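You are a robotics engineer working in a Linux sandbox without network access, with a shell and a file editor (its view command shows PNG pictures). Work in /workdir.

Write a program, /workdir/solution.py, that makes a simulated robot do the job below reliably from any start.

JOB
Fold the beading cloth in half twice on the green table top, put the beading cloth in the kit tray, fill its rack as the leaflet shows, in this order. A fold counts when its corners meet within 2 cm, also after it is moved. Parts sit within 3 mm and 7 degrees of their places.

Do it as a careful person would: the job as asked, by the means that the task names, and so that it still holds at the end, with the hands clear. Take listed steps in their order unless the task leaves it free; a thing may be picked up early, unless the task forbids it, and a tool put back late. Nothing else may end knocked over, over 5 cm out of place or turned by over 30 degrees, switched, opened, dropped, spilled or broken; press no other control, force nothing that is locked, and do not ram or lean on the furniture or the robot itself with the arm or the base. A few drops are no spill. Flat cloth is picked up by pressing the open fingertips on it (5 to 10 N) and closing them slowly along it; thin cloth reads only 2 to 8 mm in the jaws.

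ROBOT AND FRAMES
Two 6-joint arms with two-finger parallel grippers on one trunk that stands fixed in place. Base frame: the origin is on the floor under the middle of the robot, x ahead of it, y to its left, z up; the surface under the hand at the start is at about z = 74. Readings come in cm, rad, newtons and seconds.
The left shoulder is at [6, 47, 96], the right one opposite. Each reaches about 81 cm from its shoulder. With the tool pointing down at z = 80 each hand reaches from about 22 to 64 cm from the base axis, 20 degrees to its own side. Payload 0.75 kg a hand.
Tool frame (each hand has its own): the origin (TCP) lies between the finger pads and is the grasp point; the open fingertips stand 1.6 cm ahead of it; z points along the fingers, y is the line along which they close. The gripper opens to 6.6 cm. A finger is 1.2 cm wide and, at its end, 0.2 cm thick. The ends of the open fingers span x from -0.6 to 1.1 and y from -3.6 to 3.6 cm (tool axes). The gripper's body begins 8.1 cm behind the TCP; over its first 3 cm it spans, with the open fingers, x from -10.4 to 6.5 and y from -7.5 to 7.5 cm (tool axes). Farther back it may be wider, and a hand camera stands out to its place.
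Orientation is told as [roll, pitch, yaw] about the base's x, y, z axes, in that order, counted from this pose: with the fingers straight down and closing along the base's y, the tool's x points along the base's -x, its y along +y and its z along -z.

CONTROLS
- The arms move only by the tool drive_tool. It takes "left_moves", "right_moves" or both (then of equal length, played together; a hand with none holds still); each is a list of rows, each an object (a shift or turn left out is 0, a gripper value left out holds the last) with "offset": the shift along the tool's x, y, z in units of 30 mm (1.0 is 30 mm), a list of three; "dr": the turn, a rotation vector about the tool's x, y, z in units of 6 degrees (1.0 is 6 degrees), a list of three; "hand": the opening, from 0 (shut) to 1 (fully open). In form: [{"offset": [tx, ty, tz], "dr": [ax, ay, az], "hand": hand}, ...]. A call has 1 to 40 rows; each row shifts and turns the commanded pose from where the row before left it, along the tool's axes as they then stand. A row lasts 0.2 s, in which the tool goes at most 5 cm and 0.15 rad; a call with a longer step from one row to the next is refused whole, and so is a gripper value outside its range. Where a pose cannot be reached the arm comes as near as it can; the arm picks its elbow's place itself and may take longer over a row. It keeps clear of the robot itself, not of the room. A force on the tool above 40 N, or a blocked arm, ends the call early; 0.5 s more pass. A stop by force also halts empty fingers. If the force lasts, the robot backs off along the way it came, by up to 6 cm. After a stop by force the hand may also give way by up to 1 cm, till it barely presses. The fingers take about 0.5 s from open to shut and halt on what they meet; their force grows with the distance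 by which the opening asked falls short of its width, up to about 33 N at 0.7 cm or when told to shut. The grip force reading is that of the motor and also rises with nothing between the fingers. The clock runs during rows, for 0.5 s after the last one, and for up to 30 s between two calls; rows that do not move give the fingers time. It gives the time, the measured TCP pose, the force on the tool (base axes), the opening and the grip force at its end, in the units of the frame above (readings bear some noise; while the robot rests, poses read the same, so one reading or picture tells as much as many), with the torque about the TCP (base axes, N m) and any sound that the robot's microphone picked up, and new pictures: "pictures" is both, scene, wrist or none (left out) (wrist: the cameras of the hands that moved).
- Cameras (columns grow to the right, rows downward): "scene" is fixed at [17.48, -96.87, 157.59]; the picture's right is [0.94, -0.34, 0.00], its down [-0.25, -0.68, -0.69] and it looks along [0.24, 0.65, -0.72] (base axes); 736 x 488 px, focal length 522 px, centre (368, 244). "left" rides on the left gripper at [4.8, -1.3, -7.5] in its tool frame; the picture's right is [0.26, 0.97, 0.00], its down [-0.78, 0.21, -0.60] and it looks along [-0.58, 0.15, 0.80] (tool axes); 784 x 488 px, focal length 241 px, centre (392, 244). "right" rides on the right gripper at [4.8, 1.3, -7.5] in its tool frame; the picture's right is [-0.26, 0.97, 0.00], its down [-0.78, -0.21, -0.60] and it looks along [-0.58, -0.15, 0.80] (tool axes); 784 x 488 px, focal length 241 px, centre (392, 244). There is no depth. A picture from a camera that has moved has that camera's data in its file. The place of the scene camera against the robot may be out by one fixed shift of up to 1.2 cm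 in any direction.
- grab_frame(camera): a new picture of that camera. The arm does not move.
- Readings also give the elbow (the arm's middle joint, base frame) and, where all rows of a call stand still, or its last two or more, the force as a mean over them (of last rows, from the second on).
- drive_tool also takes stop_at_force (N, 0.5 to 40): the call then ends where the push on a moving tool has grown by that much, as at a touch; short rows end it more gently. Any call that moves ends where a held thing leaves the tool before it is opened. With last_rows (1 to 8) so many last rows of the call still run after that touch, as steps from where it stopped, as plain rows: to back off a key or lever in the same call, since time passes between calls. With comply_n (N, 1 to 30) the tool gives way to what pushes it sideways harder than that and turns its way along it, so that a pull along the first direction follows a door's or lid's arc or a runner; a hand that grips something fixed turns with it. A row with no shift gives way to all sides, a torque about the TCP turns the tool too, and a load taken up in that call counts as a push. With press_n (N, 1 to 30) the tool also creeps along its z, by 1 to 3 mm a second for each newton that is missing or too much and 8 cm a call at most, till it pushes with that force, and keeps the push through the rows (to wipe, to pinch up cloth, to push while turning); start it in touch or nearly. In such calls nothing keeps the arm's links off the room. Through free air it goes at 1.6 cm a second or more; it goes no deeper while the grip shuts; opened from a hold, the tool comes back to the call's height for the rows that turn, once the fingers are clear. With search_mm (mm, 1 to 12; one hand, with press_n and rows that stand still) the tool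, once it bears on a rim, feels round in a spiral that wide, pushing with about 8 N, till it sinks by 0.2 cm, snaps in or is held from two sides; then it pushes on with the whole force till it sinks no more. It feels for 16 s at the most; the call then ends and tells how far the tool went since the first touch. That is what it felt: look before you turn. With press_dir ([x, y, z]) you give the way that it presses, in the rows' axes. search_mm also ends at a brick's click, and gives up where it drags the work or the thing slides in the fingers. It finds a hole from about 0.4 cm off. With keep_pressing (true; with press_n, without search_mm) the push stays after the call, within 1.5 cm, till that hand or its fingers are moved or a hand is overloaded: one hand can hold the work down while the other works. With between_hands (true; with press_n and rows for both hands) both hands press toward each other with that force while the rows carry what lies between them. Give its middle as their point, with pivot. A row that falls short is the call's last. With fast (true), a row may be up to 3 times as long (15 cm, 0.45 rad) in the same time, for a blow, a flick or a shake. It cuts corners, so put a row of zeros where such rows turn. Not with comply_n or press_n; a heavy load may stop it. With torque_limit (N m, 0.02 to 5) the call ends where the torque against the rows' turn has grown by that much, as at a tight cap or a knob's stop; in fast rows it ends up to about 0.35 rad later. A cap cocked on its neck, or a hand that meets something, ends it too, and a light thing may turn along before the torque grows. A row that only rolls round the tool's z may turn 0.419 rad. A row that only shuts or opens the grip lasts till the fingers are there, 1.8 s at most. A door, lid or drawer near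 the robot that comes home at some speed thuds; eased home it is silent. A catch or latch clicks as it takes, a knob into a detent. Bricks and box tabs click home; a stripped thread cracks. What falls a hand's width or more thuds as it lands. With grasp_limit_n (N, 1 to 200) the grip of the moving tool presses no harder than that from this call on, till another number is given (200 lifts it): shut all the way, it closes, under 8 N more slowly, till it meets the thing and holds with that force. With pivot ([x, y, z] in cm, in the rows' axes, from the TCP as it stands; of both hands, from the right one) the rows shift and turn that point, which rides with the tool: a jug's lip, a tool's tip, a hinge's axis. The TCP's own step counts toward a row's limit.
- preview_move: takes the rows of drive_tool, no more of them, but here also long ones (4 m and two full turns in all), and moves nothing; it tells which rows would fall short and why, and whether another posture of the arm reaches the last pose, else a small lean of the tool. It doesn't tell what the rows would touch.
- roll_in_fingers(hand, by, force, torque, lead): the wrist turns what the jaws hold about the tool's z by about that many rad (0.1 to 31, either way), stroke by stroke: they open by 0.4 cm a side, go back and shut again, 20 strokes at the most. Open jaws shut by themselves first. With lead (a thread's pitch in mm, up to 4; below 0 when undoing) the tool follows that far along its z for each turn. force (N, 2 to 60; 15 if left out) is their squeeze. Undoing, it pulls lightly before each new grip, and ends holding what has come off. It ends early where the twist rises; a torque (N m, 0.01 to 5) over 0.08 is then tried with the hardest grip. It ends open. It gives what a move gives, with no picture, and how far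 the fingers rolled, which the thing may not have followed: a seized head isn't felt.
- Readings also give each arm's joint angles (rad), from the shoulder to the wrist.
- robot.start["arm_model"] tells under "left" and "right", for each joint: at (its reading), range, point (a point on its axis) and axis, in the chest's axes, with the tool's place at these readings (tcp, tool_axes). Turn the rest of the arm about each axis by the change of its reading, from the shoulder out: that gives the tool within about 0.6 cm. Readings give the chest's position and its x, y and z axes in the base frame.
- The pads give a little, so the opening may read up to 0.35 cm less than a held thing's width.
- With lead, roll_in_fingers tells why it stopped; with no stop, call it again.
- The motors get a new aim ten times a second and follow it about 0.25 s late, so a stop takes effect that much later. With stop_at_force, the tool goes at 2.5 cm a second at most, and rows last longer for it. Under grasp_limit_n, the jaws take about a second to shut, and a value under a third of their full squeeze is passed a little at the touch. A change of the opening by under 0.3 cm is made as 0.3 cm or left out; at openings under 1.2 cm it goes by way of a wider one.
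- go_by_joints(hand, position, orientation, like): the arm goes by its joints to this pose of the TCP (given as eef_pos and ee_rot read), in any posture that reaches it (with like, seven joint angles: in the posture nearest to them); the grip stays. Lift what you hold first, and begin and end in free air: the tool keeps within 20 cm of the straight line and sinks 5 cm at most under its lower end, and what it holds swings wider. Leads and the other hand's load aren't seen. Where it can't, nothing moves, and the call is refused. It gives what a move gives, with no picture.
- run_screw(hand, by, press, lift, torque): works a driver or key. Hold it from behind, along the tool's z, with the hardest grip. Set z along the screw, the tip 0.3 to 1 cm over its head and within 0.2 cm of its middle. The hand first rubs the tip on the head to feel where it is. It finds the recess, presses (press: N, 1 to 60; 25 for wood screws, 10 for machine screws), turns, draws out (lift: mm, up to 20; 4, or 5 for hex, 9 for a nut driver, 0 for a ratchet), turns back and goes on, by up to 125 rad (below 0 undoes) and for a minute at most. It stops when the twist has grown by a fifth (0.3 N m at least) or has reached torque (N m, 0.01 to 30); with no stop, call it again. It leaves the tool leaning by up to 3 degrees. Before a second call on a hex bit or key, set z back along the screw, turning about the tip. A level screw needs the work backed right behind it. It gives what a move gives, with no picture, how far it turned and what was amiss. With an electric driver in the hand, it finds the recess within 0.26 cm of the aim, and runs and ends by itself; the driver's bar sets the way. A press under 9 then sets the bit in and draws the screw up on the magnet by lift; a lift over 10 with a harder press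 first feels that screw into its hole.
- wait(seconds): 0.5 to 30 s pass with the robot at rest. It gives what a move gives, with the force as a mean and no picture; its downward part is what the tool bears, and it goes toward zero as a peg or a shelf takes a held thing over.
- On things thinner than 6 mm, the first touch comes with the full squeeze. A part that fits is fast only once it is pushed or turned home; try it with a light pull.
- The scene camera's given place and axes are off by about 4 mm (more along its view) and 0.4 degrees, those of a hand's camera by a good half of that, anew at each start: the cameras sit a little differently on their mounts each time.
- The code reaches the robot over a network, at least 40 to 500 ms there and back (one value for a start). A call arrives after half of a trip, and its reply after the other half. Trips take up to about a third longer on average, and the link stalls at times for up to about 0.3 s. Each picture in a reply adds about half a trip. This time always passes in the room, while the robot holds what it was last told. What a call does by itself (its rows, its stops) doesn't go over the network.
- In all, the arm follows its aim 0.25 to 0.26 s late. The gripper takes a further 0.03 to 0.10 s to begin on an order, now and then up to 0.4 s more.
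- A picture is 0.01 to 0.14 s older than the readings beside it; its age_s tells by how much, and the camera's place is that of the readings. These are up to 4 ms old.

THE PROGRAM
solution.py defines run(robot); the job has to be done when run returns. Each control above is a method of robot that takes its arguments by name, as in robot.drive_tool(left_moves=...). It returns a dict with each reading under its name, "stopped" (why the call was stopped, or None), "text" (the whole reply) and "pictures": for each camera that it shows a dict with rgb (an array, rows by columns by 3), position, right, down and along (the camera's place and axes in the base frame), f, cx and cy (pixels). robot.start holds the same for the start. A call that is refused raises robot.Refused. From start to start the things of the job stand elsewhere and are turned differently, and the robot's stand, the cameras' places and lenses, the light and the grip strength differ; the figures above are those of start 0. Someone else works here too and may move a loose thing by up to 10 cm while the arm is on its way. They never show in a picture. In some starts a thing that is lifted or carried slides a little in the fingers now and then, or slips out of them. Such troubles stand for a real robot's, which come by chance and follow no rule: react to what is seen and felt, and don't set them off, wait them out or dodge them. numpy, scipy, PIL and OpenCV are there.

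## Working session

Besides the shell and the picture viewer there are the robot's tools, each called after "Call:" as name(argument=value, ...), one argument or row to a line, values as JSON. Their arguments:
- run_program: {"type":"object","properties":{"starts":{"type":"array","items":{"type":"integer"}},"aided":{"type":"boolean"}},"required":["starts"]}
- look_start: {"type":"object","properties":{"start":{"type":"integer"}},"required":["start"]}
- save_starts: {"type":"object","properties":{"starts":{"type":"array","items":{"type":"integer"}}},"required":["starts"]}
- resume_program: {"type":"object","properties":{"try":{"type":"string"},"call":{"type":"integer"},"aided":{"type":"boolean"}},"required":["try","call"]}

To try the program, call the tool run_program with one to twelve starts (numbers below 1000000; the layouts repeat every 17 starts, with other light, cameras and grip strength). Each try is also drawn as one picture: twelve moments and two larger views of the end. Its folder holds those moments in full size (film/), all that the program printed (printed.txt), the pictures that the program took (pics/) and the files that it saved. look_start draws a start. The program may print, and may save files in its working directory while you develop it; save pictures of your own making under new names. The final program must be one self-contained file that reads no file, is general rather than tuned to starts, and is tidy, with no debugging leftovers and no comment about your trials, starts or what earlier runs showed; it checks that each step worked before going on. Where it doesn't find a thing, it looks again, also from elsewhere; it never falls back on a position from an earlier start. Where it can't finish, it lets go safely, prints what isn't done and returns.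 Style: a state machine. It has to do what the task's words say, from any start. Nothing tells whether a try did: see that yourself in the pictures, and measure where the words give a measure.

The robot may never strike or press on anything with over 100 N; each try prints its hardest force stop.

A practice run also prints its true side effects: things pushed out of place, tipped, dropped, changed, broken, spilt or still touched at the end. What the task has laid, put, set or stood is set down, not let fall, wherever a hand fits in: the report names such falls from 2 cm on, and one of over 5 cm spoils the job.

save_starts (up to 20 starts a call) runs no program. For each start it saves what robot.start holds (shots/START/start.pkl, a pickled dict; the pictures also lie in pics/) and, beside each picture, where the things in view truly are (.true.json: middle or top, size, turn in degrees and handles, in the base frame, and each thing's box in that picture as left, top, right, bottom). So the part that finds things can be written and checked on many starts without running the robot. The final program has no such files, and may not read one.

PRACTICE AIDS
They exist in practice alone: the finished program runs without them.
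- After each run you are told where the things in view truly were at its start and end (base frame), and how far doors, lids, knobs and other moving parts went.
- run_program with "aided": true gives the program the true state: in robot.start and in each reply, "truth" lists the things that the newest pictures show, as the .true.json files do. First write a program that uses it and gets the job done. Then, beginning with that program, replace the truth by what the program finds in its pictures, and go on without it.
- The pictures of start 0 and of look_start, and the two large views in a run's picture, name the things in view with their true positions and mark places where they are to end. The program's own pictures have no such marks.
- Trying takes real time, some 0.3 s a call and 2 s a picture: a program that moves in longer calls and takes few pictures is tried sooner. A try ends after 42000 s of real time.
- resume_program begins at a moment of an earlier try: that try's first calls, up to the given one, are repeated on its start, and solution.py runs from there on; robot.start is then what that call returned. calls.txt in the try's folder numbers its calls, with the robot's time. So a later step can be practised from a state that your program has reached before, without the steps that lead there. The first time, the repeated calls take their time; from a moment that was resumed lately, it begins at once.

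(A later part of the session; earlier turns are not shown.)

View /workdir/v/m0.png

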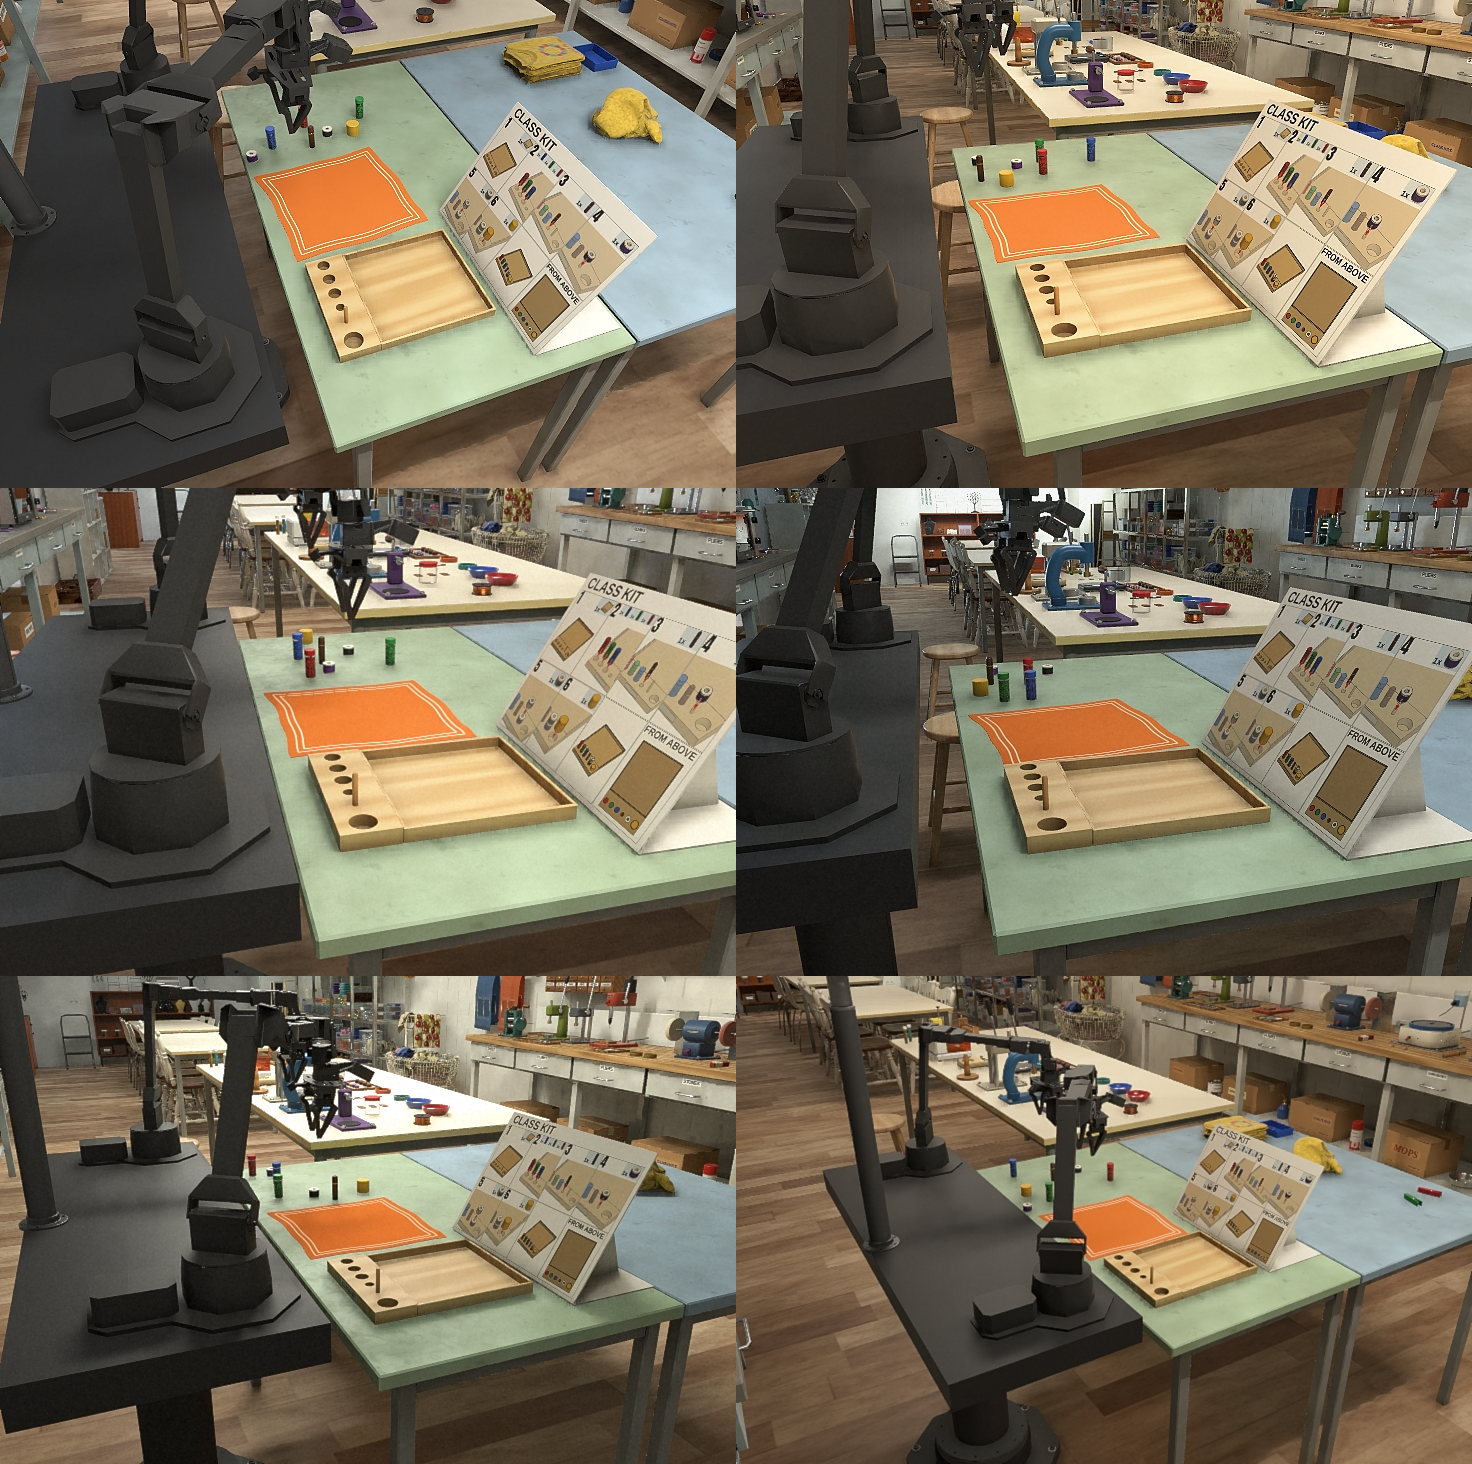

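View /workdir/v/m1.png

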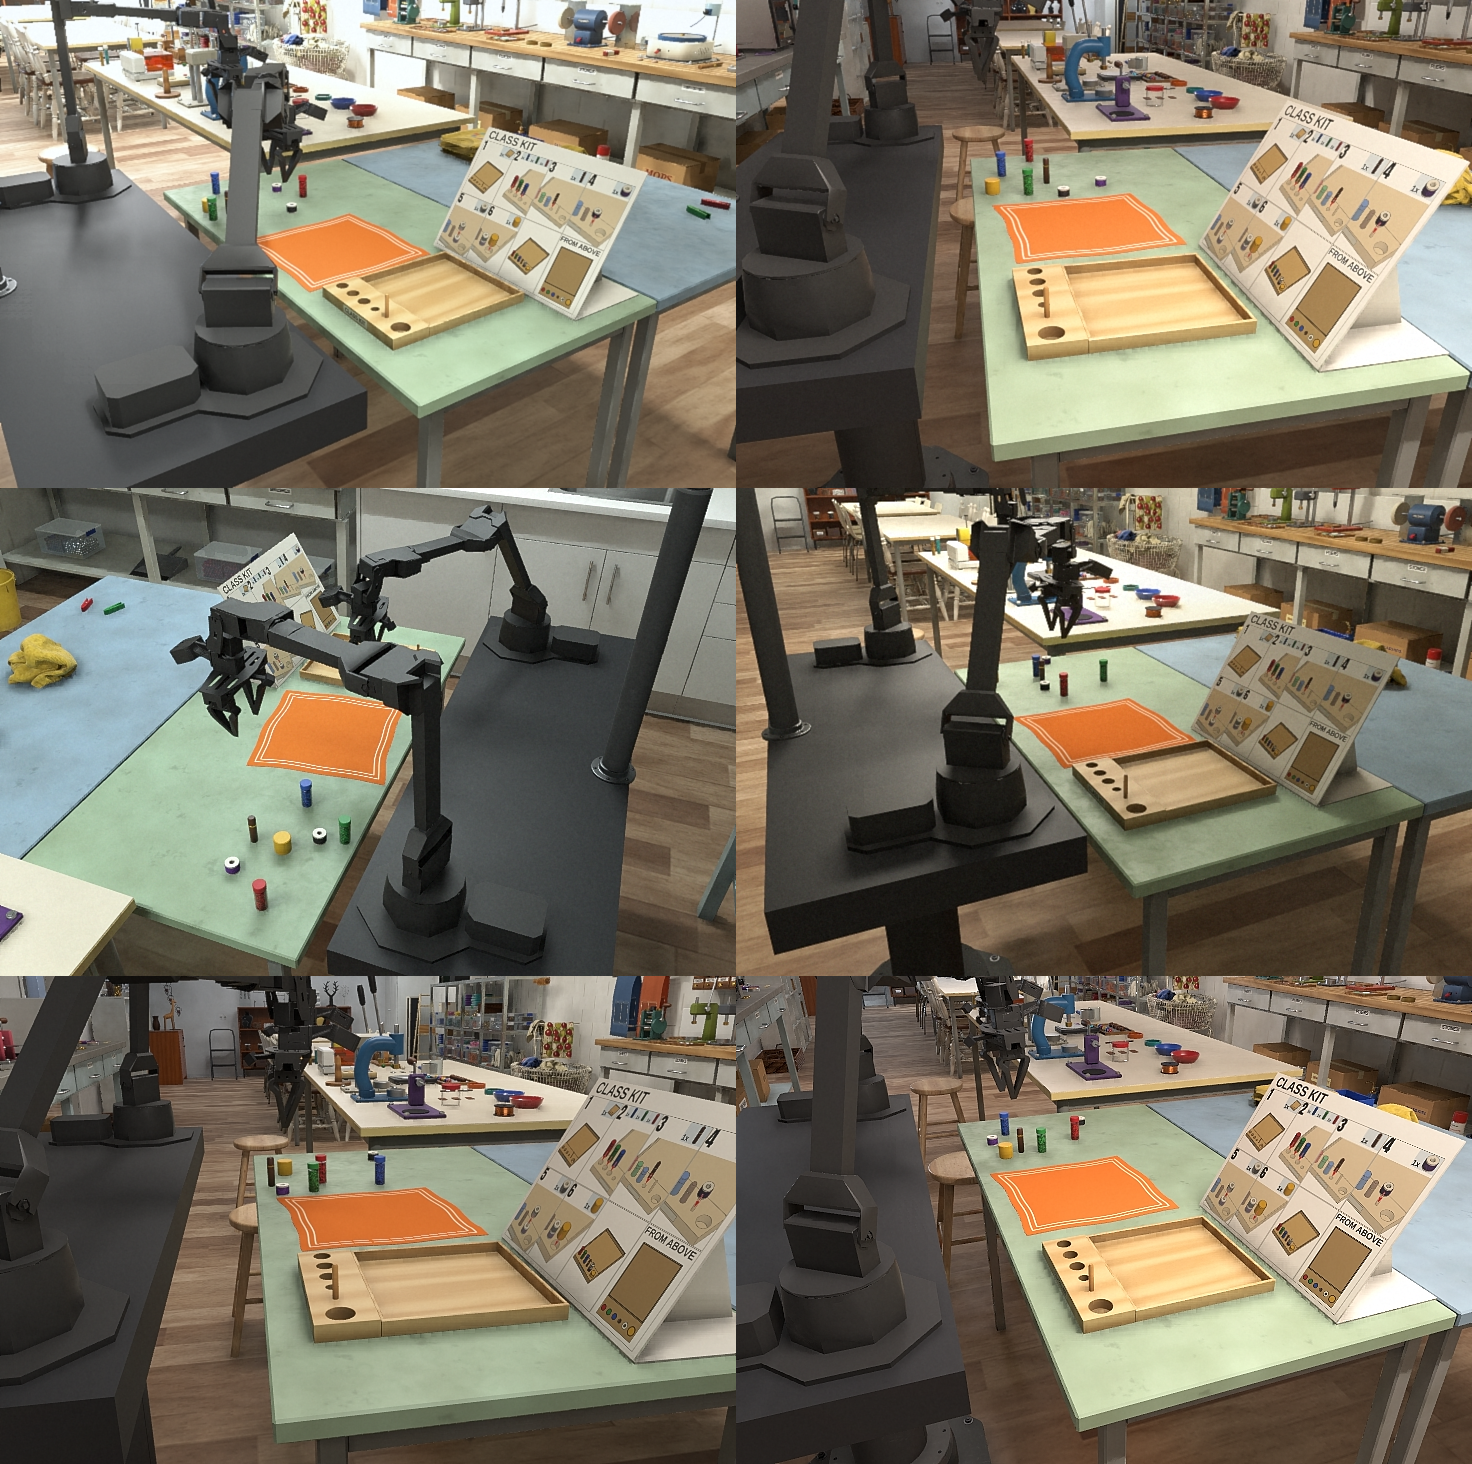

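View /workdir/v/m2.png

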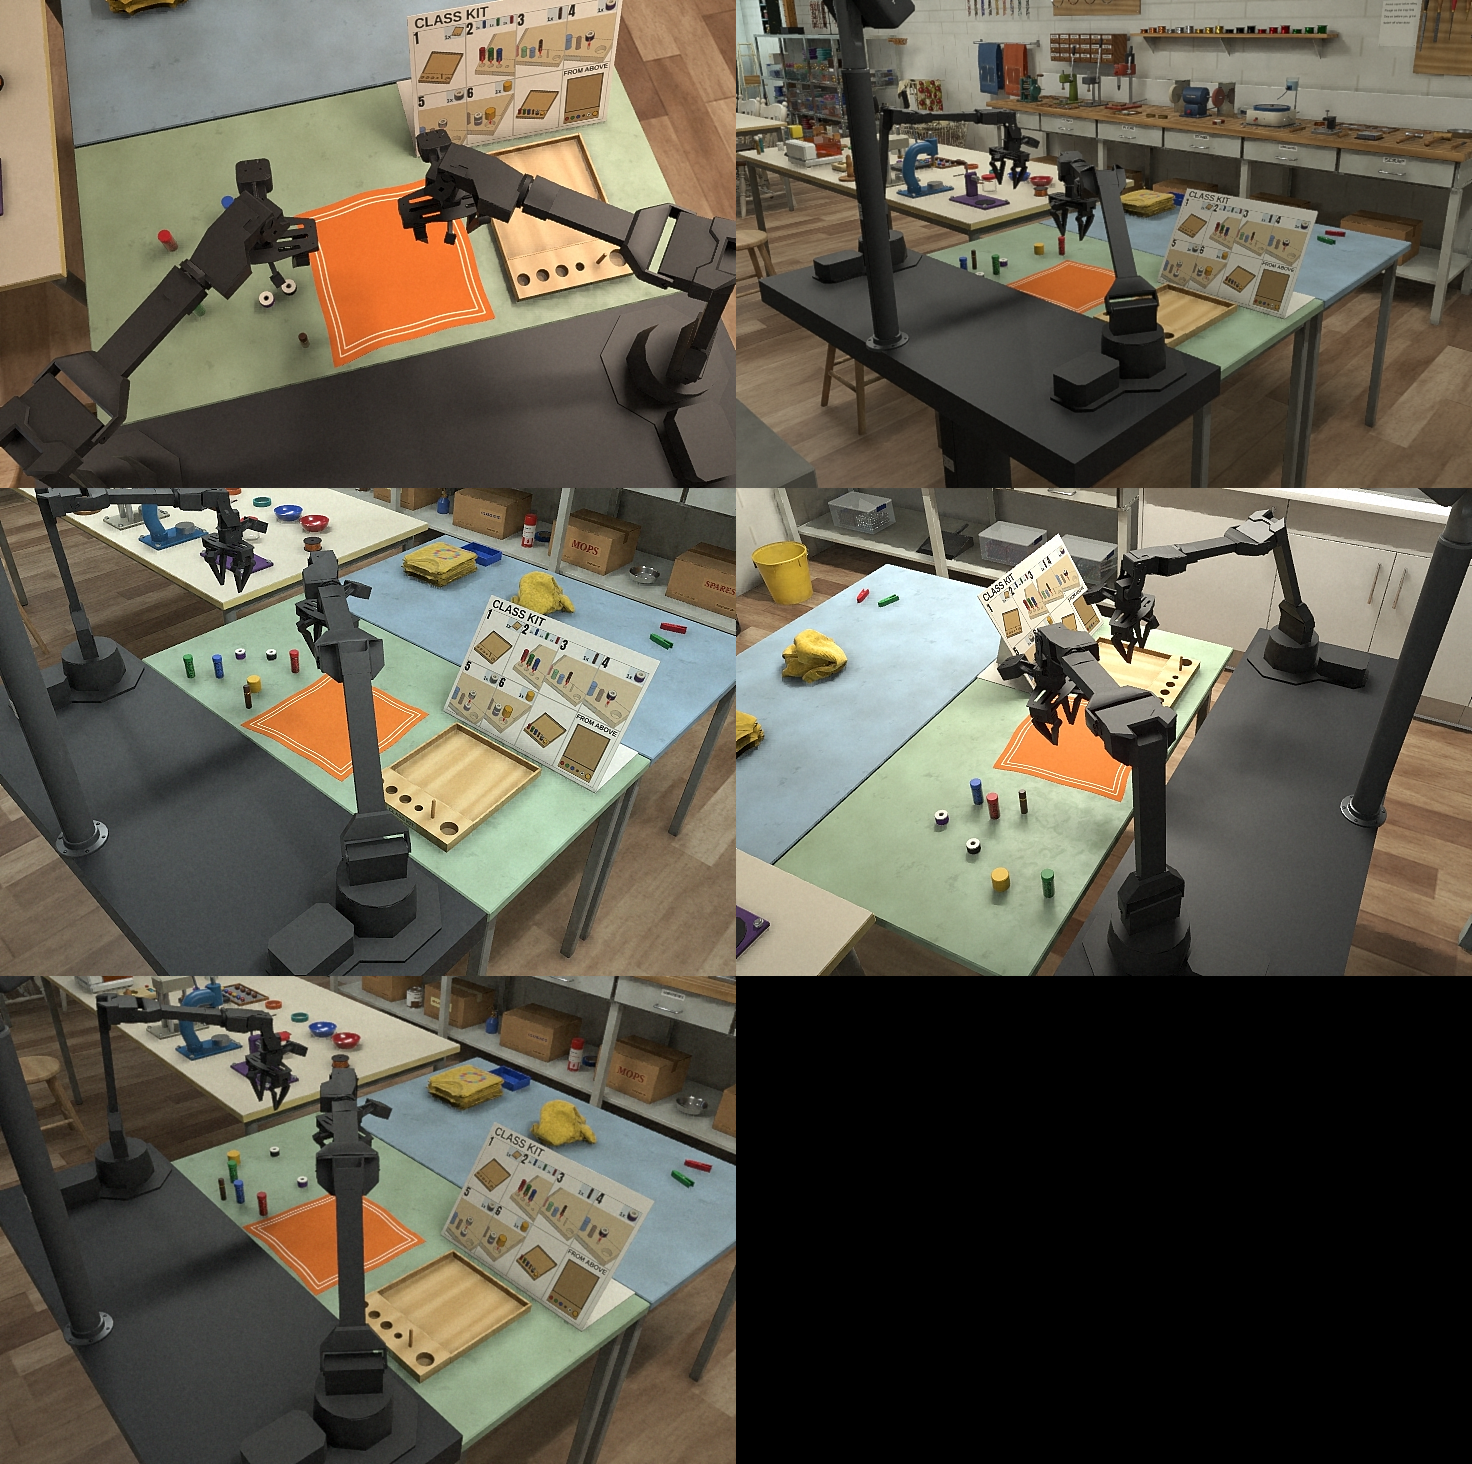

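```bash
cd /workdir; cat > tab.py <<'E'
import json,pickle,sys,numpy as np
for s in sys.argv[1:]:
    d=pickle.load(open(f'shots/{s}/start.pkl','rb'))
    th={}
    for c in ('scene','left','right'):
        for t in json.load(open(f'shots/{s}/pics/000_{c}.true.json'))['things']:
            th[(t['name'],tuple(t.get('centre',t.get('top'))))]=t
    print('==',s,'L',d['left_eef_pos'],d['left_ee_rot'],'R',d['right_eef_pos'],d['right_ee_rot'],'chest',d['chest position'],'cam',d['pictures']['scene']['position'],d['pictures']['scene']['f'],d['pictures']['scene']['rgb'].shape,d['pictures']['left']['f'],d['pictures']['left']['rgb'].shape)
    parts=[]
    for (n,c),t in th.items():
        if n=='beading cloth': 
            k=np.array(t['corners']); print('  cloth',c,t['corners'],np.round(np.linalg.norm(k-np.roll(k,1,0),axis=1),1))
        elif n in('green table top','kit tray'): print('  ',n,c,t['size'],t['yaw'])
        else: parts.append(f"{n[:6]}{c[:2]}")
    print('  ',' '.join(parts))
E
python3 tab.py $(seq 0 16)
```

```text
== 0 L [41.06, 20.12, 98.48] [0.012, 0.017, -0.002] R [32.15, -14.69, 106.2] [-0.018, 0.014, 0.004] chest [0.0, 0.01, 96.0] cam [ 17.48 -96.87 157.59] 522.5 (488, 736, 3) 241.4 (488, 784, 3)
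  cloth (44.0, -3.5, 74.1) [[58.0, 14.2, 74.1], [25.8, 11.6, 74.1], [28.9, -20.6, 74.1], [61.1, -18.0, 74.1]] [32.3 32.3 32.3 32.3]
   green table top (54.5, -2.0, 74.0) [119.0, 59.0] -90.0
   kit tray (50.0, -35.5, 74.5) [22.6, 22.6] -90.0
   kit tray (46.0, -35.5, 77.5) [24.0, 32.0, 7.1] -90.0
   sample(43.9, 29.5) sample(60.3, 28.6) sample(33.1, 22.4) needle(43.4, 19.3) thread(27.0, 18.9) thread(48.9, 23.3) beeswa(55.8, 21.7)
== 1 L [35.42, 22.32, 106.89] [0.01, 0.014, -0.002] R [27.74, -8.02, 107.27] [-0.019, 0.012, 0.005] chest [0.02, 0.01, 96.0] cam [  18.7  -112.48  123.91] 588.0 (488, 736, 3) 241.4 (488, 784, 3)
  cloth (43.1, -0.8, 74.1) [[57.5, 16.5, 74.1], [25.3, 14.8, 74.1], [27.6, -17.5, 74.1], [59.9, -15.7, 74.1]] [32.3 32.2 32.4 32.4]
   green table top (54.5, -2.0, 74.0) [119.0, 59.0] -90.0
   kit tray (50.0, -35.5, 74.5) [22.6, 22.6] -90.0
   kit tray (46.0, -35.5, 77.5) [24.0, 32.0, 7.1] -90.0
   sample(45.4, 28.0) sample(46.6, 37.7) sample(60.1, 34.9) needle(29.8, 27.4) thread(39.8, 34.6) thread(30.2, 40.5) beeswa(35.4, 22.7)
== 2 L [33.38, 25.23, 103.69] [0.012, 0.016, -0.002] R [34.92, -3.68, 95.65] [-0.017, 0.012, 0.007] chest [0.01, -0.01, 95.98] cam [  11.46 -108.44  118.23] 641.2 (488, 736, 3) 241.4 (488, 784, 3)
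  cloth (38.9, 1.9, 74.1) [[54.1, 18.6, 74.1], [21.8, 18.2, 74.1], [22.9, -14.2, 74.1], [55.2, -13.7, 74.1]] [32.3 32.3 32.4 32.3]
   green table top (49.5, 3.0, 74.0) [119.0, 59.0] -90.0
   kit tray (45.0, -30.5, 74.5) [22.6, 22.6] -90.0
   kit tray (41.0, -30.5, 77.5) [24.0, 32.0, 7.1] -90.0
   sample(32.9, 26.0) sample(52.4, 30.8) sample(32.3, 40.4) needle(37.2, 35.8) thread(37.5, 29.0) thread(44.9, 41.6) beeswa(36.6, 55.4)
== 3 L [37.64, 18.17, 98.66] [0.014, 0.016, -0.002] R [34.68, -5.92, 101.14] [-0.019, 0.014, 0.007] chest [0.0, -0.01, 95.99] cam [  21.99 -115.8   112.7 ] 650.2 (488, 736, 3) 241.4 (488, 784, 3)
  cloth (45.4, -3.2, 74.1) [[58.8, 14.9, 74.1], [26.7, 11.4, 74.1], [30.9, -20.7, 74.1], [63.0, -17.2, 74.1]] [32.4 32.3 32.4 32.3]
   green table top (54.5, -2.0, 74.0) [119.0, 59.0] -90.0
   kit tray (50.0, -35.5, 74.5) [22.6, 22.6] -90.0
   kit tray (46.0, -35.5, 77.5) [24.0, 32.0, 7.1] -90.0
   sample(42.2, 32.1) sample(35.0, 19.2) sample(40.8, 19.1) needle(33.6, 35.0) thread(35.0, 44.6) thread(48.4, 41.5) beeswa(30.6, 26.5)
== 4 L [41.89, 36.43, 103.83] [0.005, 0.019, -0.002] R [34.21, -8.33, 99.63] [-0.017, 0.012, 0.007] chest [-0.01, 0.01, 95.99] cam [ -10.02 -139.97  129.17] 670.4 (488, 736, 3) 241.4 (488, 784, 3)
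  cloth (44.9, -0.8, 74.1) [[60.1, 15.9, 74.1], [27.8, 15.5, 74.1], [28.8, -16.8, 74.1], [61.1, -16.4, 74.1]] [32.3 32.3 32.3 32.3]
   green table top (54.5, -2.0, 74.0) [119.0, 59.0] -90.0
   kit tray (50.0, -35.5, 74.5) [22.6, 22.6] -90.0
   kit tray (46.0, -35.5, 77.5) [24.0, 32.0, 7.1] -90.0
   sample(32.6, 49.4) sample(34.0, 26.2) sample(37.0, 38.4) needle(47.4, 19.1) thread(37.8, 47.8) thread(43.0, 23.6) beeswa(56.9, 22.9)
== 5 L [39.0, 26.44, 101.24] [0.013, 0.016, -0.004] R [34.43, -7.43, 101.35] [-0.019, 0.014, 0.005] chest [0.01, -0.0, 95.99] cam [ -49.27 -155.96  162.93] 670.4 (488, 736, 3) 241.4 (488, 784, 3)
  cloth (44.7, -4.2, 74.1) [[60.5, 11.9, 74.1], [28.2, 12.7, 74.1], [28.1, -19.7, 74.1], [60.4, -20.3, 74.1]] [32.2 32.3 32.4 32.3]
   green table top (54.5, -2.0, 74.0) [119.0, 59.0] -90.0
   kit tray (50.0, -35.5, 74.5) [22.6, 22.6] -90.0
   kit tray (46.0, -35.5, 77.5) [24.0, 32.0, 7.1] -90.0
   sample(61.6, 25.1) sample(36.2, 20.5) sample(34.7, 45.3) needle(44.9, 35.3) thread(27.2, 17.8) thread(55.8, 37.7) beeswa(32.0, 28.9)
== 6 L [40.34, 36.96, 102.5] [0.007, 0.019, -0.004] R [35.04, -1.08, 95.55] [-0.021, 0.014, 0.009] chest [0.0, -0.01, 95.99] cam [ -25.17 -122.44  137.88] 670.4 (488, 736, 3) 241.4 (488, 784, 3)
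  cloth (49.6, 0.8, 74.1) [[64.5, 17.7, 74.1], [32.3, 16.8, 74.1], [33.8, -15.5, 74.1], [66.1, -14.5, 74.1]] [32.2 32.2 32.3 32.3]
   green table top (59.5, 3.0, 74.0) [119.0, 59.0] -90.0
   kit tray (55.0, -30.5, 74.5) [22.6, 22.6] -90.0
   kit tray (51.0, -30.5, 77.5) [24.0, 32.0, 7.1] -90.0
   sample(60.6, 35.7) sample(32.8, 32.9) sample(41.4, 51.8) needle(38.1, 35.2) thread(56.8, 44.3) thread(52.5, 27.3) beeswa(34.6, 40.2)
== 7 L [29.99, 18.84, 107.97] [0.016, 0.014, -0.004] R [28.31, -5.34, 106.01] [-0.019, 0.01, 0.005] chest [0.01, 0.01, 96.01] cam [  25.45 -114.96  119.46] 605.5 (488, 736, 3) 241.4 (488, 784, 3)
  cloth (46.6, -0.1, 74.1) [[60.9, 17.3, 74.1], [28.6, 15.4, 74.1], [31.2, -16.9, 74.1], [63.5, -14.9, 74.1]] [32.3 32.4 32.4 32.4]
   green table top (54.5, -2.0, 74.0) [119.0, 59.0] -90.0
   kit tray (50.0, -35.5, 74.5) [22.6, 22.6] -90.0
   sample(40.7, 50.4) sample(37.3, 21.2) sample(32.3, 37.8) needle(42.7, 29.5) thread(55.3, 24.5) thread(45.2, 18.4) beeswa(29.3, 24.5)
== 8 L [43.01, 36.33, 104.93] [0.005, 0.021, -0.002] R [34.7, -5.45, 97.92] [-0.019, 0.014, 0.007] chest [0.0, 0.0, 96.0] cam [ -9.53 116.46 172.18] 670.4 (488, 736, 3) 241.4 (488, 784, 3)
  cloth (44.5, -3.1, 74.1) [[57.2, 15.5, 74.1], [25.3, 10.8, 74.1], [30.6, -21.1, 74.1], [62.6, -16.4, 74.1]] [32.4 32.2 32.3 32.3]
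   green table top (54.5, -2.0, 74.0) [119.0, 59.0] -90.0
   kit tray (46.0, -35.5, 77.5) [24.0, 32.0, 7.1] -90.0
   sample(35.0, 50.1) sample(27.0, 29.7) sample(38.7, 22.6) needle(44.3, 35.8) thread(44.5, 44.1) thread(32.0, 31.2) beeswa(37.8, 35.9)
== 9 L [32.69, 26.08, 106.71] [0.011, 0.016, -0.002] R [34.46, -7.19, 100.1] [-0.02, 0.012, 0.005] chest [-0.02, -0.0, 95.98] cam [ -13.82 -136.9   134.37] 670.4 (488, 736, 3) 241.4 (488, 784, 3)
  cloth (45.6, -4.1, 74.1) [[60.8, 12.6, 74.1], [28.5, 12.1, 74.1], [29.6, -20.2, 74.1], [61.9, -19.6, 74.1]] [32.2 32.3 32.3 32.3]
   green table top (54.5, -2.0, 74.0) [119.0, 59.0] -90.0
   kit tray (50.0, -35.5, 74.5) [22.6, 22.6] -90.0
   kit tray (46.0, -35.5, 77.5) [24.0, 32.0, 7.1] -90.0
   sample(45.8, 21.4) sample(60.5, 28.2) sample(44.8, 40.4) needle(44.6, 35.2) thread(51.8, 51.7) thread(43.1, 28.7) beeswa(31.9, 41.1)
== 10 L [38.33, 27.34, 98.38] [0.009, 0.018, 0.0] R [34.99, -2.92, 95.59] [-0.019, 0.014, 0.009] chest [0.0, -0.0, 95.99] cam [  28.15 -106.16  111.79] 658.7 (488, 736, 3) 241.4 (488, 784, 3)
  cloth (51.6, 9.9, 74.1) [[65.9, 27.3, 74.1], [33.6, 25.4, 74.1], [36.2, -6.9, 74.1], [68.5, -4.9, 74.1]] [32.3 32.4 32.4 32.4]
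   green table top (59.5, 8.0, 74.0) [119.0, 59.0] -90.0
   kit tray (55.0, -25.5, 74.5) [22.6, 22.6] -90.0
   kit tray (51.0, -25.5, 77.5) [24.0, 32.0, 7.1] -90.0
   sample(44.2, 35.5) sample(41.8, 28.5) sample(56.7, 31.7) needle(33.1, 35.3) thread(35.2, 27.9) thread(59.7, 55.6) beeswa(36.7, 45.4)
== 11 L [36.62, 20.23, 102.2] [0.014, 0.015, -0.002] R [33.77, -10.15, 100.96] [-0.017, 0.014, 0.006] chest [-0.01, -0.01, 96.02] cam [  15.85 -109.58  126.56] 570.7 (488, 736, 3) 241.4 (488, 784, 3)
  cloth (49.6, 0.0, 74.1) [[64.5, 16.9, 74.1], [32.2, 16.0, 74.1], [33.8, -16.3, 74.1], [66.1, -15.3, 74.1]] [32.2 32.3 32.3 32.3]
   green table top (59.5, -2.0, 74.0) [119.0, 59.0] -90.0
   kit tray (55.0, -35.5, 74.5) [22.6, 22.6] -90.0
   kit tray (51.0, -35.5, 77.5) [24.0, 32.0, 7.1] -90.0
   sample(58.2, 32.4) sample(47.4, 26.0) sample(41.1, 42.5) needle(42.4, 28.0) thread(36.5, 36.3) thread(63.4, 44.1) beeswa(38.1, 26.0)
== 12 L [31.98, 15.21, 105.81] [0.017, 0.016, -0.003] R [32.97, -12.64, 99.91] [-0.017, 0.014, 0.005] chest [0.0, -0.0, 96.0] cam [ -4.65   8.61 200.19] 670.4 (488, 736, 3) 241.4 (488, 784, 3)
  cloth (38.5, -6.9, 74.1) [[53.0, 10.3, 74.1], [20.7, 8.8, 74.1], [22.9, -23.5, 74.1], [55.2, -21.9, 74.1]] [32.3 32.3 32.4 32.3]
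   green table top (49.5, -7.0, 74.0) [119.0, 59.0] -90.0
   kit tray (41.0, -40.5, 77.5) [24.0, 32.0, 7.1] -90.0
   sample(52.0, 35.1) sample(37.5, 31.7) sample(56.3, 22.1) needle(26.5, 13.1) thread(36.5, 18.6) thread(37.9, 14.0) beeswa(45.7, 24.8)
== 13 L [43.32, 34.11, 102.7] [0.007, 0.018, 0.0] R [35.04, -1.74, 95.58] [-0.019, 0.014, 0.007] chest [0.0, 0.01, 95.99] cam [ -86.33 -122.29  148.71] 670.4 (488, 736, 3) 241.4 (488, 784, 3)
  cloth (46.6, 9.9, 74.1) [[60.9, 27.3, 74.1], [28.6, 25.4, 74.1], [31.2, -6.9, 74.1], [63.5, -4.9, 74.1]] [32.3 32.4 32.4 32.4]
   green table top (54.5, 8.0, 74.0) [119.0, 59.0] -90.0
   kit tray (50.0, -25.5, 74.5) [22.6, 22.6] -90.0
   kit tray (46.0, -25.5, 77.5) [24.0, 32.0, 7.1] -90.0
   sample(63.4, 32.3) sample(36.7, 34.4) sample(28.7, 40.2) needle(35.3, 43.7) thread(43.2, 38.9) beeswa(59.2, 39.1)
== 14 L [38.67, 34.3, 101.95] [0.007, 0.019, -0.003] R [34.94, -3.67, 99.67] [-0.019, 0.014, 0.007] chest [0.0, 0.02, 96.0] cam [-42.92 -94.31 171.48] 670.4 (488, 736, 3) 241.4 (488, 784, 3)
  cloth (44.4, 4.0, 74.1) [[58.1, 21.9, 74.1], [26.0, 18.9, 74.1], [29.6, -13.3, 74.1], [61.8, -10.2, 74.1]] [32.3 32.2 32.4 32.3]
   green table top (54.5, 3.0, 74.0) [119.0, 59.0] -90.0
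   kit tray (50.0, -30.5, 74.5) [22.6, 22.6] -90.0
   kit tray (46.0, -30.5, 77.5) [24.0, 32.0, 7.1] -90.0
   sample(50.7, 27.8) sample(29.4, 45.4) sample(34.8, 40.0) needle(32.0, 23.4) thread(44.7, 44.1) thread(50.5, 37.8) beeswa(37.8, 28.7)
== 15 L [35.58, 21.92, 101.4] [0.012, 0.017, -0.002] R [34.13, -8.8, 101.75] [-0.017, 0.014, 0.006] chest [0.0, -0.01, 95.99] cam [-14.22 107.04 181.72] 670.4 (488, 736, 3) 241.4 (488, 784, 3)
  cloth (46.3, -4.5, 74.1) [[60.0, 13.4, 74.1], [27.9, 10.4, 74.1], [31.5, -21.8, 74.1], [63.7, -18.7, 74.1]] [32.3 32.2 32.4 32.3]
   green table top (54.5, -2.0, 74.0) [119.0, 59.0] -90.0
   kit tray (50.0, -35.5, 74.5) [22.6, 22.6] -90.0
   kit tray (46.0, -35.5, 77.5) [24.0, 32.0, 7.1] -90.0
   sample(50.8, 26.3) sample(30.0, 39.1) sample(56.5, 24.2) needle(45.8, 22.3) thread(60.4, 32.4) thread(49.6, 36.2) beeswa(39.6, 41.2)
== 16 L [41.46, 34.41, 98.98] [0.009, 0.017, -0.001] R [34.81, -5.16, 100.26] [-0.018, 0.012, 0.007] chest [0.01, 0.0, 95.99] cam [ -36.33 -101.99  173.47] 670.4 (488, 736, 3) 241.4 (488, 784, 3)
  cloth (40.2, 5.6, 74.1) [[55.9, 21.8, 74.1], [23.6, 22.4, 74.1], [23.6, -9.9, 74.1], [55.9, -10.5, 74.1]] [32.3 32.3 32.3 32.3]
   green table top (49.5, 3.0, 74.0) [119.0, 59.0] -90.0
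   kit tray (45.0, -30.5, 74.5) [22.6, 22.6] -90.0
   kit tray (41.0, -30.5, 77.5) [24.0, 32.0, 7.1] -90.0
   sample(30.8, 23.7) sample(32.5, 41.9) sample(29.0, 32.2) needle(26.1, 36.3) thread(46.3, 28.8) thread(49.0, 47.4) beeswa(37.5, 50.8)
```

```bash
cd /workdir; python3 -c "
from PIL import Image
M=Image.new('RGB',(1500,1000))
M.paste(Image.open('shots/10/pics/000_scene.png').crop((490,90,736,390)).resize((820,1000),Image.LANCZOS),(0,0))
M.paste(Image.open('shots/12/pics/000_scene.png').crop((400,0,630,150)).resize((680,443),Image.LANCZOS),(820,0))
M.paste(Image.open('shots/14/pics/000_scene.png').crop((440,100,670,310)).resize((610,557),Image.LANCZOS),(820,443))
M.save('v/a.png')
"
```

```text
(no output)
```

View /workdir/v/a.png

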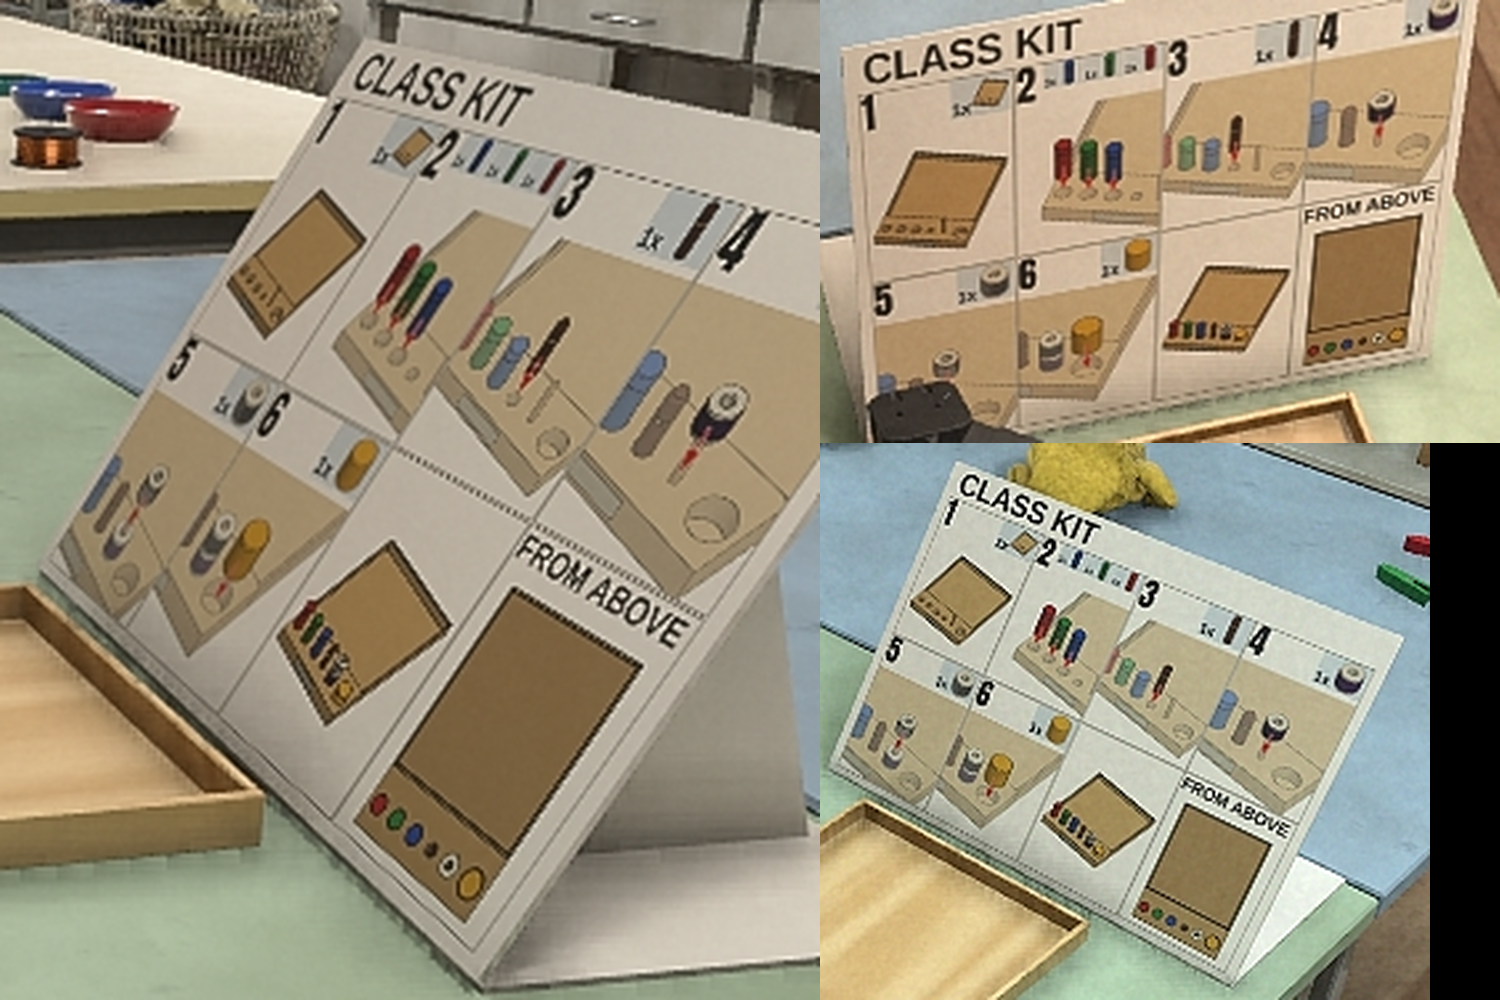

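```bash
cd /workdir
cat > solution.py <<'E'
import os, pickle, numpy as np
from scipy.spatial.transform import Rotation as Rot
R0=np.diag([-1.,1,-1])
LOG=[]
def pose(r,h): return np.array(r[h+'_eef_pos']), Rot.from_euler('xyz',r[h+'_ee_rot']).as_matrix()@R0
def run(robot):
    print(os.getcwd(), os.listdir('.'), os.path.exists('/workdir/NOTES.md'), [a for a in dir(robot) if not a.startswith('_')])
    st={'r':robot.start}
    def drive(**k):
        r=robot.drive_tool(**k); st['r']=r; LOG.append((k,r)); return r
    def go(h,p,rpy,pic=None,hand=None):
        p0,Ra=pose(st['r'],h); Rb=Rot.from_euler('xyz',rpy).as_matrix()@R0
        rv=Rot.from_matrix(Ra.T@Rb).as_rotvec()
        n=int(max(1,np.ceil(np.linalg.norm(p-p0)/2.5),np.ceil(np.linalg.norm(rv)/0.1)))
        rows=[]
        for i in range(n):
            Ri=Ra@Rot.from_rotvec(rv*i/n).as_matrix()
            row={'offset':list(Ri.T@(p-p0)/n/3),'dr':list(np.degrees(rv)/n/6)}
            if hand is not None: row['hand']=hand
            rows.append(row)
        k={h+'_moves':rows}
        if pic:k['pictures']=pic
        r=drive(**k); print('go',p,rpy,'->',r[h+'_eef_pos'],r[h+'_ee_rot'],r[h+'_wrist_force'],r['stopped'],r['t']); return r
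    r=drive(right_moves=[{}]); print(r['text'])
    for i in range(3):
        r=drive(right_moves=[{}]); print(r['right_eef_pos'],r['right_ee_rot'],r['t'])
    r=go('right',np.array([40,-33,100.]),[0,0,0],'both'); print(r['text']); print(r.keys())
    for i in range(3):
        r=drive(right_moves=[{}]); print(r['right_eef_pos'],r['right_ee_rot'],r['t'])
    for d in [(0.1,0,0)]*4+[(-0.1,0,0)]*4+[(0,0.1,0)]*4+[(0,-0.1,0)]*4+[(0,0,0.1)]*4+[(0,0,-0.1)]*4:
        r=drive(right_moves=[{'offset':list(d)}]); print(d,r['right_eef_pos'],r['right_ee_rot'],r['right_wrist_force'],r['right_joint angles'])
    go('right',np.array([52,-36,96.]),[0,-0.5,0],'wrist')
    go('right',np.array([36,-35,90.]),[0,0,0],'wrist')
    go('right',np.array([34,-30,85.]),[0,0,0],'wrist')
    go('right',np.array([34,-41,85.]),[0,0,0],'wrist')
    go('right',np.array([34,-41,85.]),[0,0,0],'wrist',hand=0)
    go('right',np.array([36,-35,90.]),[0,0,1.0],'wrist',hand=1)
    go('right',np.array([36,-35,90.]),[0,0,-1.0],'wrist')
    go('right',np.array([36,-35,90.]),[0,0.4,0],'wrist')
    print(robot.preview_move(right_moves=[{'offset':[0,20,0]}])['text'])
    pickle.dump(LOG,open('log.pkl','wb'))
E
```

```text
(no output)
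```

Call:
run_program(
  starts=[0],
  aided=true,
)

```text
start 0: the program ran to its end; ended at 50 s after 41 calls; force stops 0; side effects: none; picture: runs/002_start0/film.png
truly, at the start (base frame, cm): beading cloth middle [44.0, -3.5, 74.1], its own corners [[25.8, 11.6, 74.1], [28.9, -20.6, 74.1], [61.1, -18.0, 74.1], [58.0, 14.2, 74.1]], 100% lying open; green table top top [54.5, -2.0, 74.0], turned -90.0 degrees; kit tray top [50.0, -35.5, 74.5], turned -90.0 degrees; sample tube middle [43.9, 29.5, 77.2], turned -24.0 degrees; sample tube middle [60.3, 28.6, 77.2], turned 61.0 degrees; sample tube middle [33.1, 22.4, 77.2], turned 148.0 degrees; needle case middle [43.4, 19.3, 77.2], turned -96.0 degrees; thread bobbin middle [27.0, 18.9, 75.1], turned 99.0 degrees; thread bobbin middle [48.9, 23.3, 75.1], turned 152.0 degrees; beeswax cake middle [55.8, 21.7, 75.7], turned -166.0 degrees; kit tray middle [46.0, -35.5, 77.5], turned -90.0 degrees
truly, at the end (base frame, cm): beading cloth middle [44.0, -3.5, 74.1], its own corners [[25.8, 11.6, 74.1], [28.9, -20.6, 74.1], [61.1, -18.0, 74.1], [58.0, 14.2, 74.1]], 100% lying open; kit tray top [50.0, -35.5, 74.5], turned -90.0 degrees; sample tube middle [43.9, 29.5, 77.2], turned -24.0 degrees; sample tube middle [60.3, 28.6, 77.2], turned 61.0 degrees; sample tube middle [33.1, 22.4, 77.2], turned 148.0 degrees; needle case middle [43.4, 19.3, 77.2], turned -96.0 degrees; thread bobbin middle [48.9, 23.3, 75.1], turned 152.0 degrees; beeswax cake middle [55.8, 21.7, 75.7], turned -166.0 degrees; kit tray middle [46.0, -35.5, 77.5], turned -90.0 degrees; leaflet middle [74.0, -37.3, 87.3], turned -91.0 degrees
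, 0.054, 0.0, 1.712, 0.012, 1.379, 0.412]
(0, -0.1, 0) [39.76, -31.97, 99.85] [0.01, 0.009, -0.004] [-3.7, -1.5, -1.4] [0.412, 0.054, 0.0, 1.71, 0.012, 1.381, 0.412]
(0, -0.1, 0) [39.81, -32.1, 99.84] [0.01, 0.007, -0.004] [-0.2, 0.9, -0.3] [0.408, 0.054, 0.0, 1.71, 0.012, 1.381, 0.407]
(0, -0.1, 0) [39.95, -32.4, 99.87] [0.01, 0.007, -0.004] [4.6, 3.3, 1.8] [0.398, 0.054, 0.0, 1.71, 0.012, 1.381, 0.398]
(0, -0.1, 0) [39.97, -32.68, 99.76] [0.009, 0.009, -0.004] [6.5, 3.8, 0.8] [0.393, 0.054, 0.0, 1.714, 0.012, 1.379, 0.393]
(0, 0, 0.1) [39.98, -32.72, 99.56] [0.01, 0.009, -0.004] [5.7, 3.2, 1.5] [0.391, 0.054, 0.0, 1.721, 0.012, 1.37, 0.391]
(0, 0, 0.1) [40.02, -32.69, 99.35] [0.012, 0.006, -0.004] [6.0, 2.0, 2.4] [0.391, 0.054, 0.0, 1.728, 0.012, 1.36, 0.391]
(0, 0, 0.1) [40.05, -32.7, 99.19] [0.012, 0.002, -0.003] [3.4, 0.9, 2.8] [0.391, 0.054, 0.0, 1.735, 0.012, 1.351, 0.391]
(0, 0, 0.1) [40.06, -32.7, 99.0] [0.014, 0.0, -0.003] [2.5, 1.2, 3.0] [0.391, 0.054, 0.0, 1.74, 0.012, 1.342, 0.391]
(0, 0, -0.1) [39.9, -32.76, 98.98] [0.01, 0.005, -0.004] [1.3, 1.4, 0.5] [0.391, 0.054, 0.0, 1.742, 0.012, 1.347, 0.391]
(0, 0, -0.1) [39.8, -32.82, 99.0] [0.009, 0.012, -0.003] [-1.9, -0.5, -3.2] [0.391, 0.054, 0.0, 1.742, 0.012, 1.354, 0.391]
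(0, 0, -0.1) [39.7, -32.87, 99.14] [0.005, 0.017, -0.003] [-3.7, -0.9, -4.4] [0.391, 0.054, 0.0, 1.735, 0.012, 1.367, 0.391]
(0, 0, -0.1) [39.7, -32.85, 99.34] [0.005, 0.021, -0.003] [-2.5, -1.0, -4.2] [0.391, 0.054, 0.0, 1.73, 0.014, 1.377, 0.391]
go [ 52. -36.  96.] [0, -0.5, 0] -> [52.17, -35.66, 97.24] [0.01, -0.515, 0.005] [0.9, 0.4, 2.4] None 32.0
go [ 36. -35.  90.] [0, 0, 0] -> [36.56, -35.38, 89.4] [-0.005, -0.002, -0.014] [7.3, 2.2, -2.2] None 34.4
go [ 34. -30.  85.] [0, 0, 0] -> [34.2, -29.98, 85.46] [0.005, -0.01, 0.005] [1.8, -0.3, 2.0] None 35.8
go [ 34. -41.  85.] [0, 0, 0] -> [33.41, -40.64, 84.51] [-0.002, 0.013, 0.0] [6.5, 1.5, -2.4] None 37.5
go [ 34. -41.  85.] [0, 0, 0] -> [33.44, -41.1, 84.74] [0.0, 0.01, 0.003] [-1.1, 2.1, -4.7] None 39.0
go [ 36. -35.  90.] [0, 0, 1.0] -> [36.15, -35.29, 90.11] [-0.007, 0.0, 0.983] [-3.2, -2.6, -2.3] None 41.8
go [ 36. -35.  90.] [0, 0, -1.0] -> [36.23, -34.81, 90.35] [0.01, 0.0, -0.976] [-3.4, -1.5, -0.4] None 46.6
go [ 36. -35.  90.] [0, 0.4, 0] -> [35.81, -34.91, 89.99] [-0.002, 0.401, -0.019] [-7.6, -1.3, -0.3] None 49.6
right hand would fall short: row 1 (row 1: the arm is stretched; short by 26.7 cm and 0.0 rad; no clear posture reaches the last pose from here)
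```

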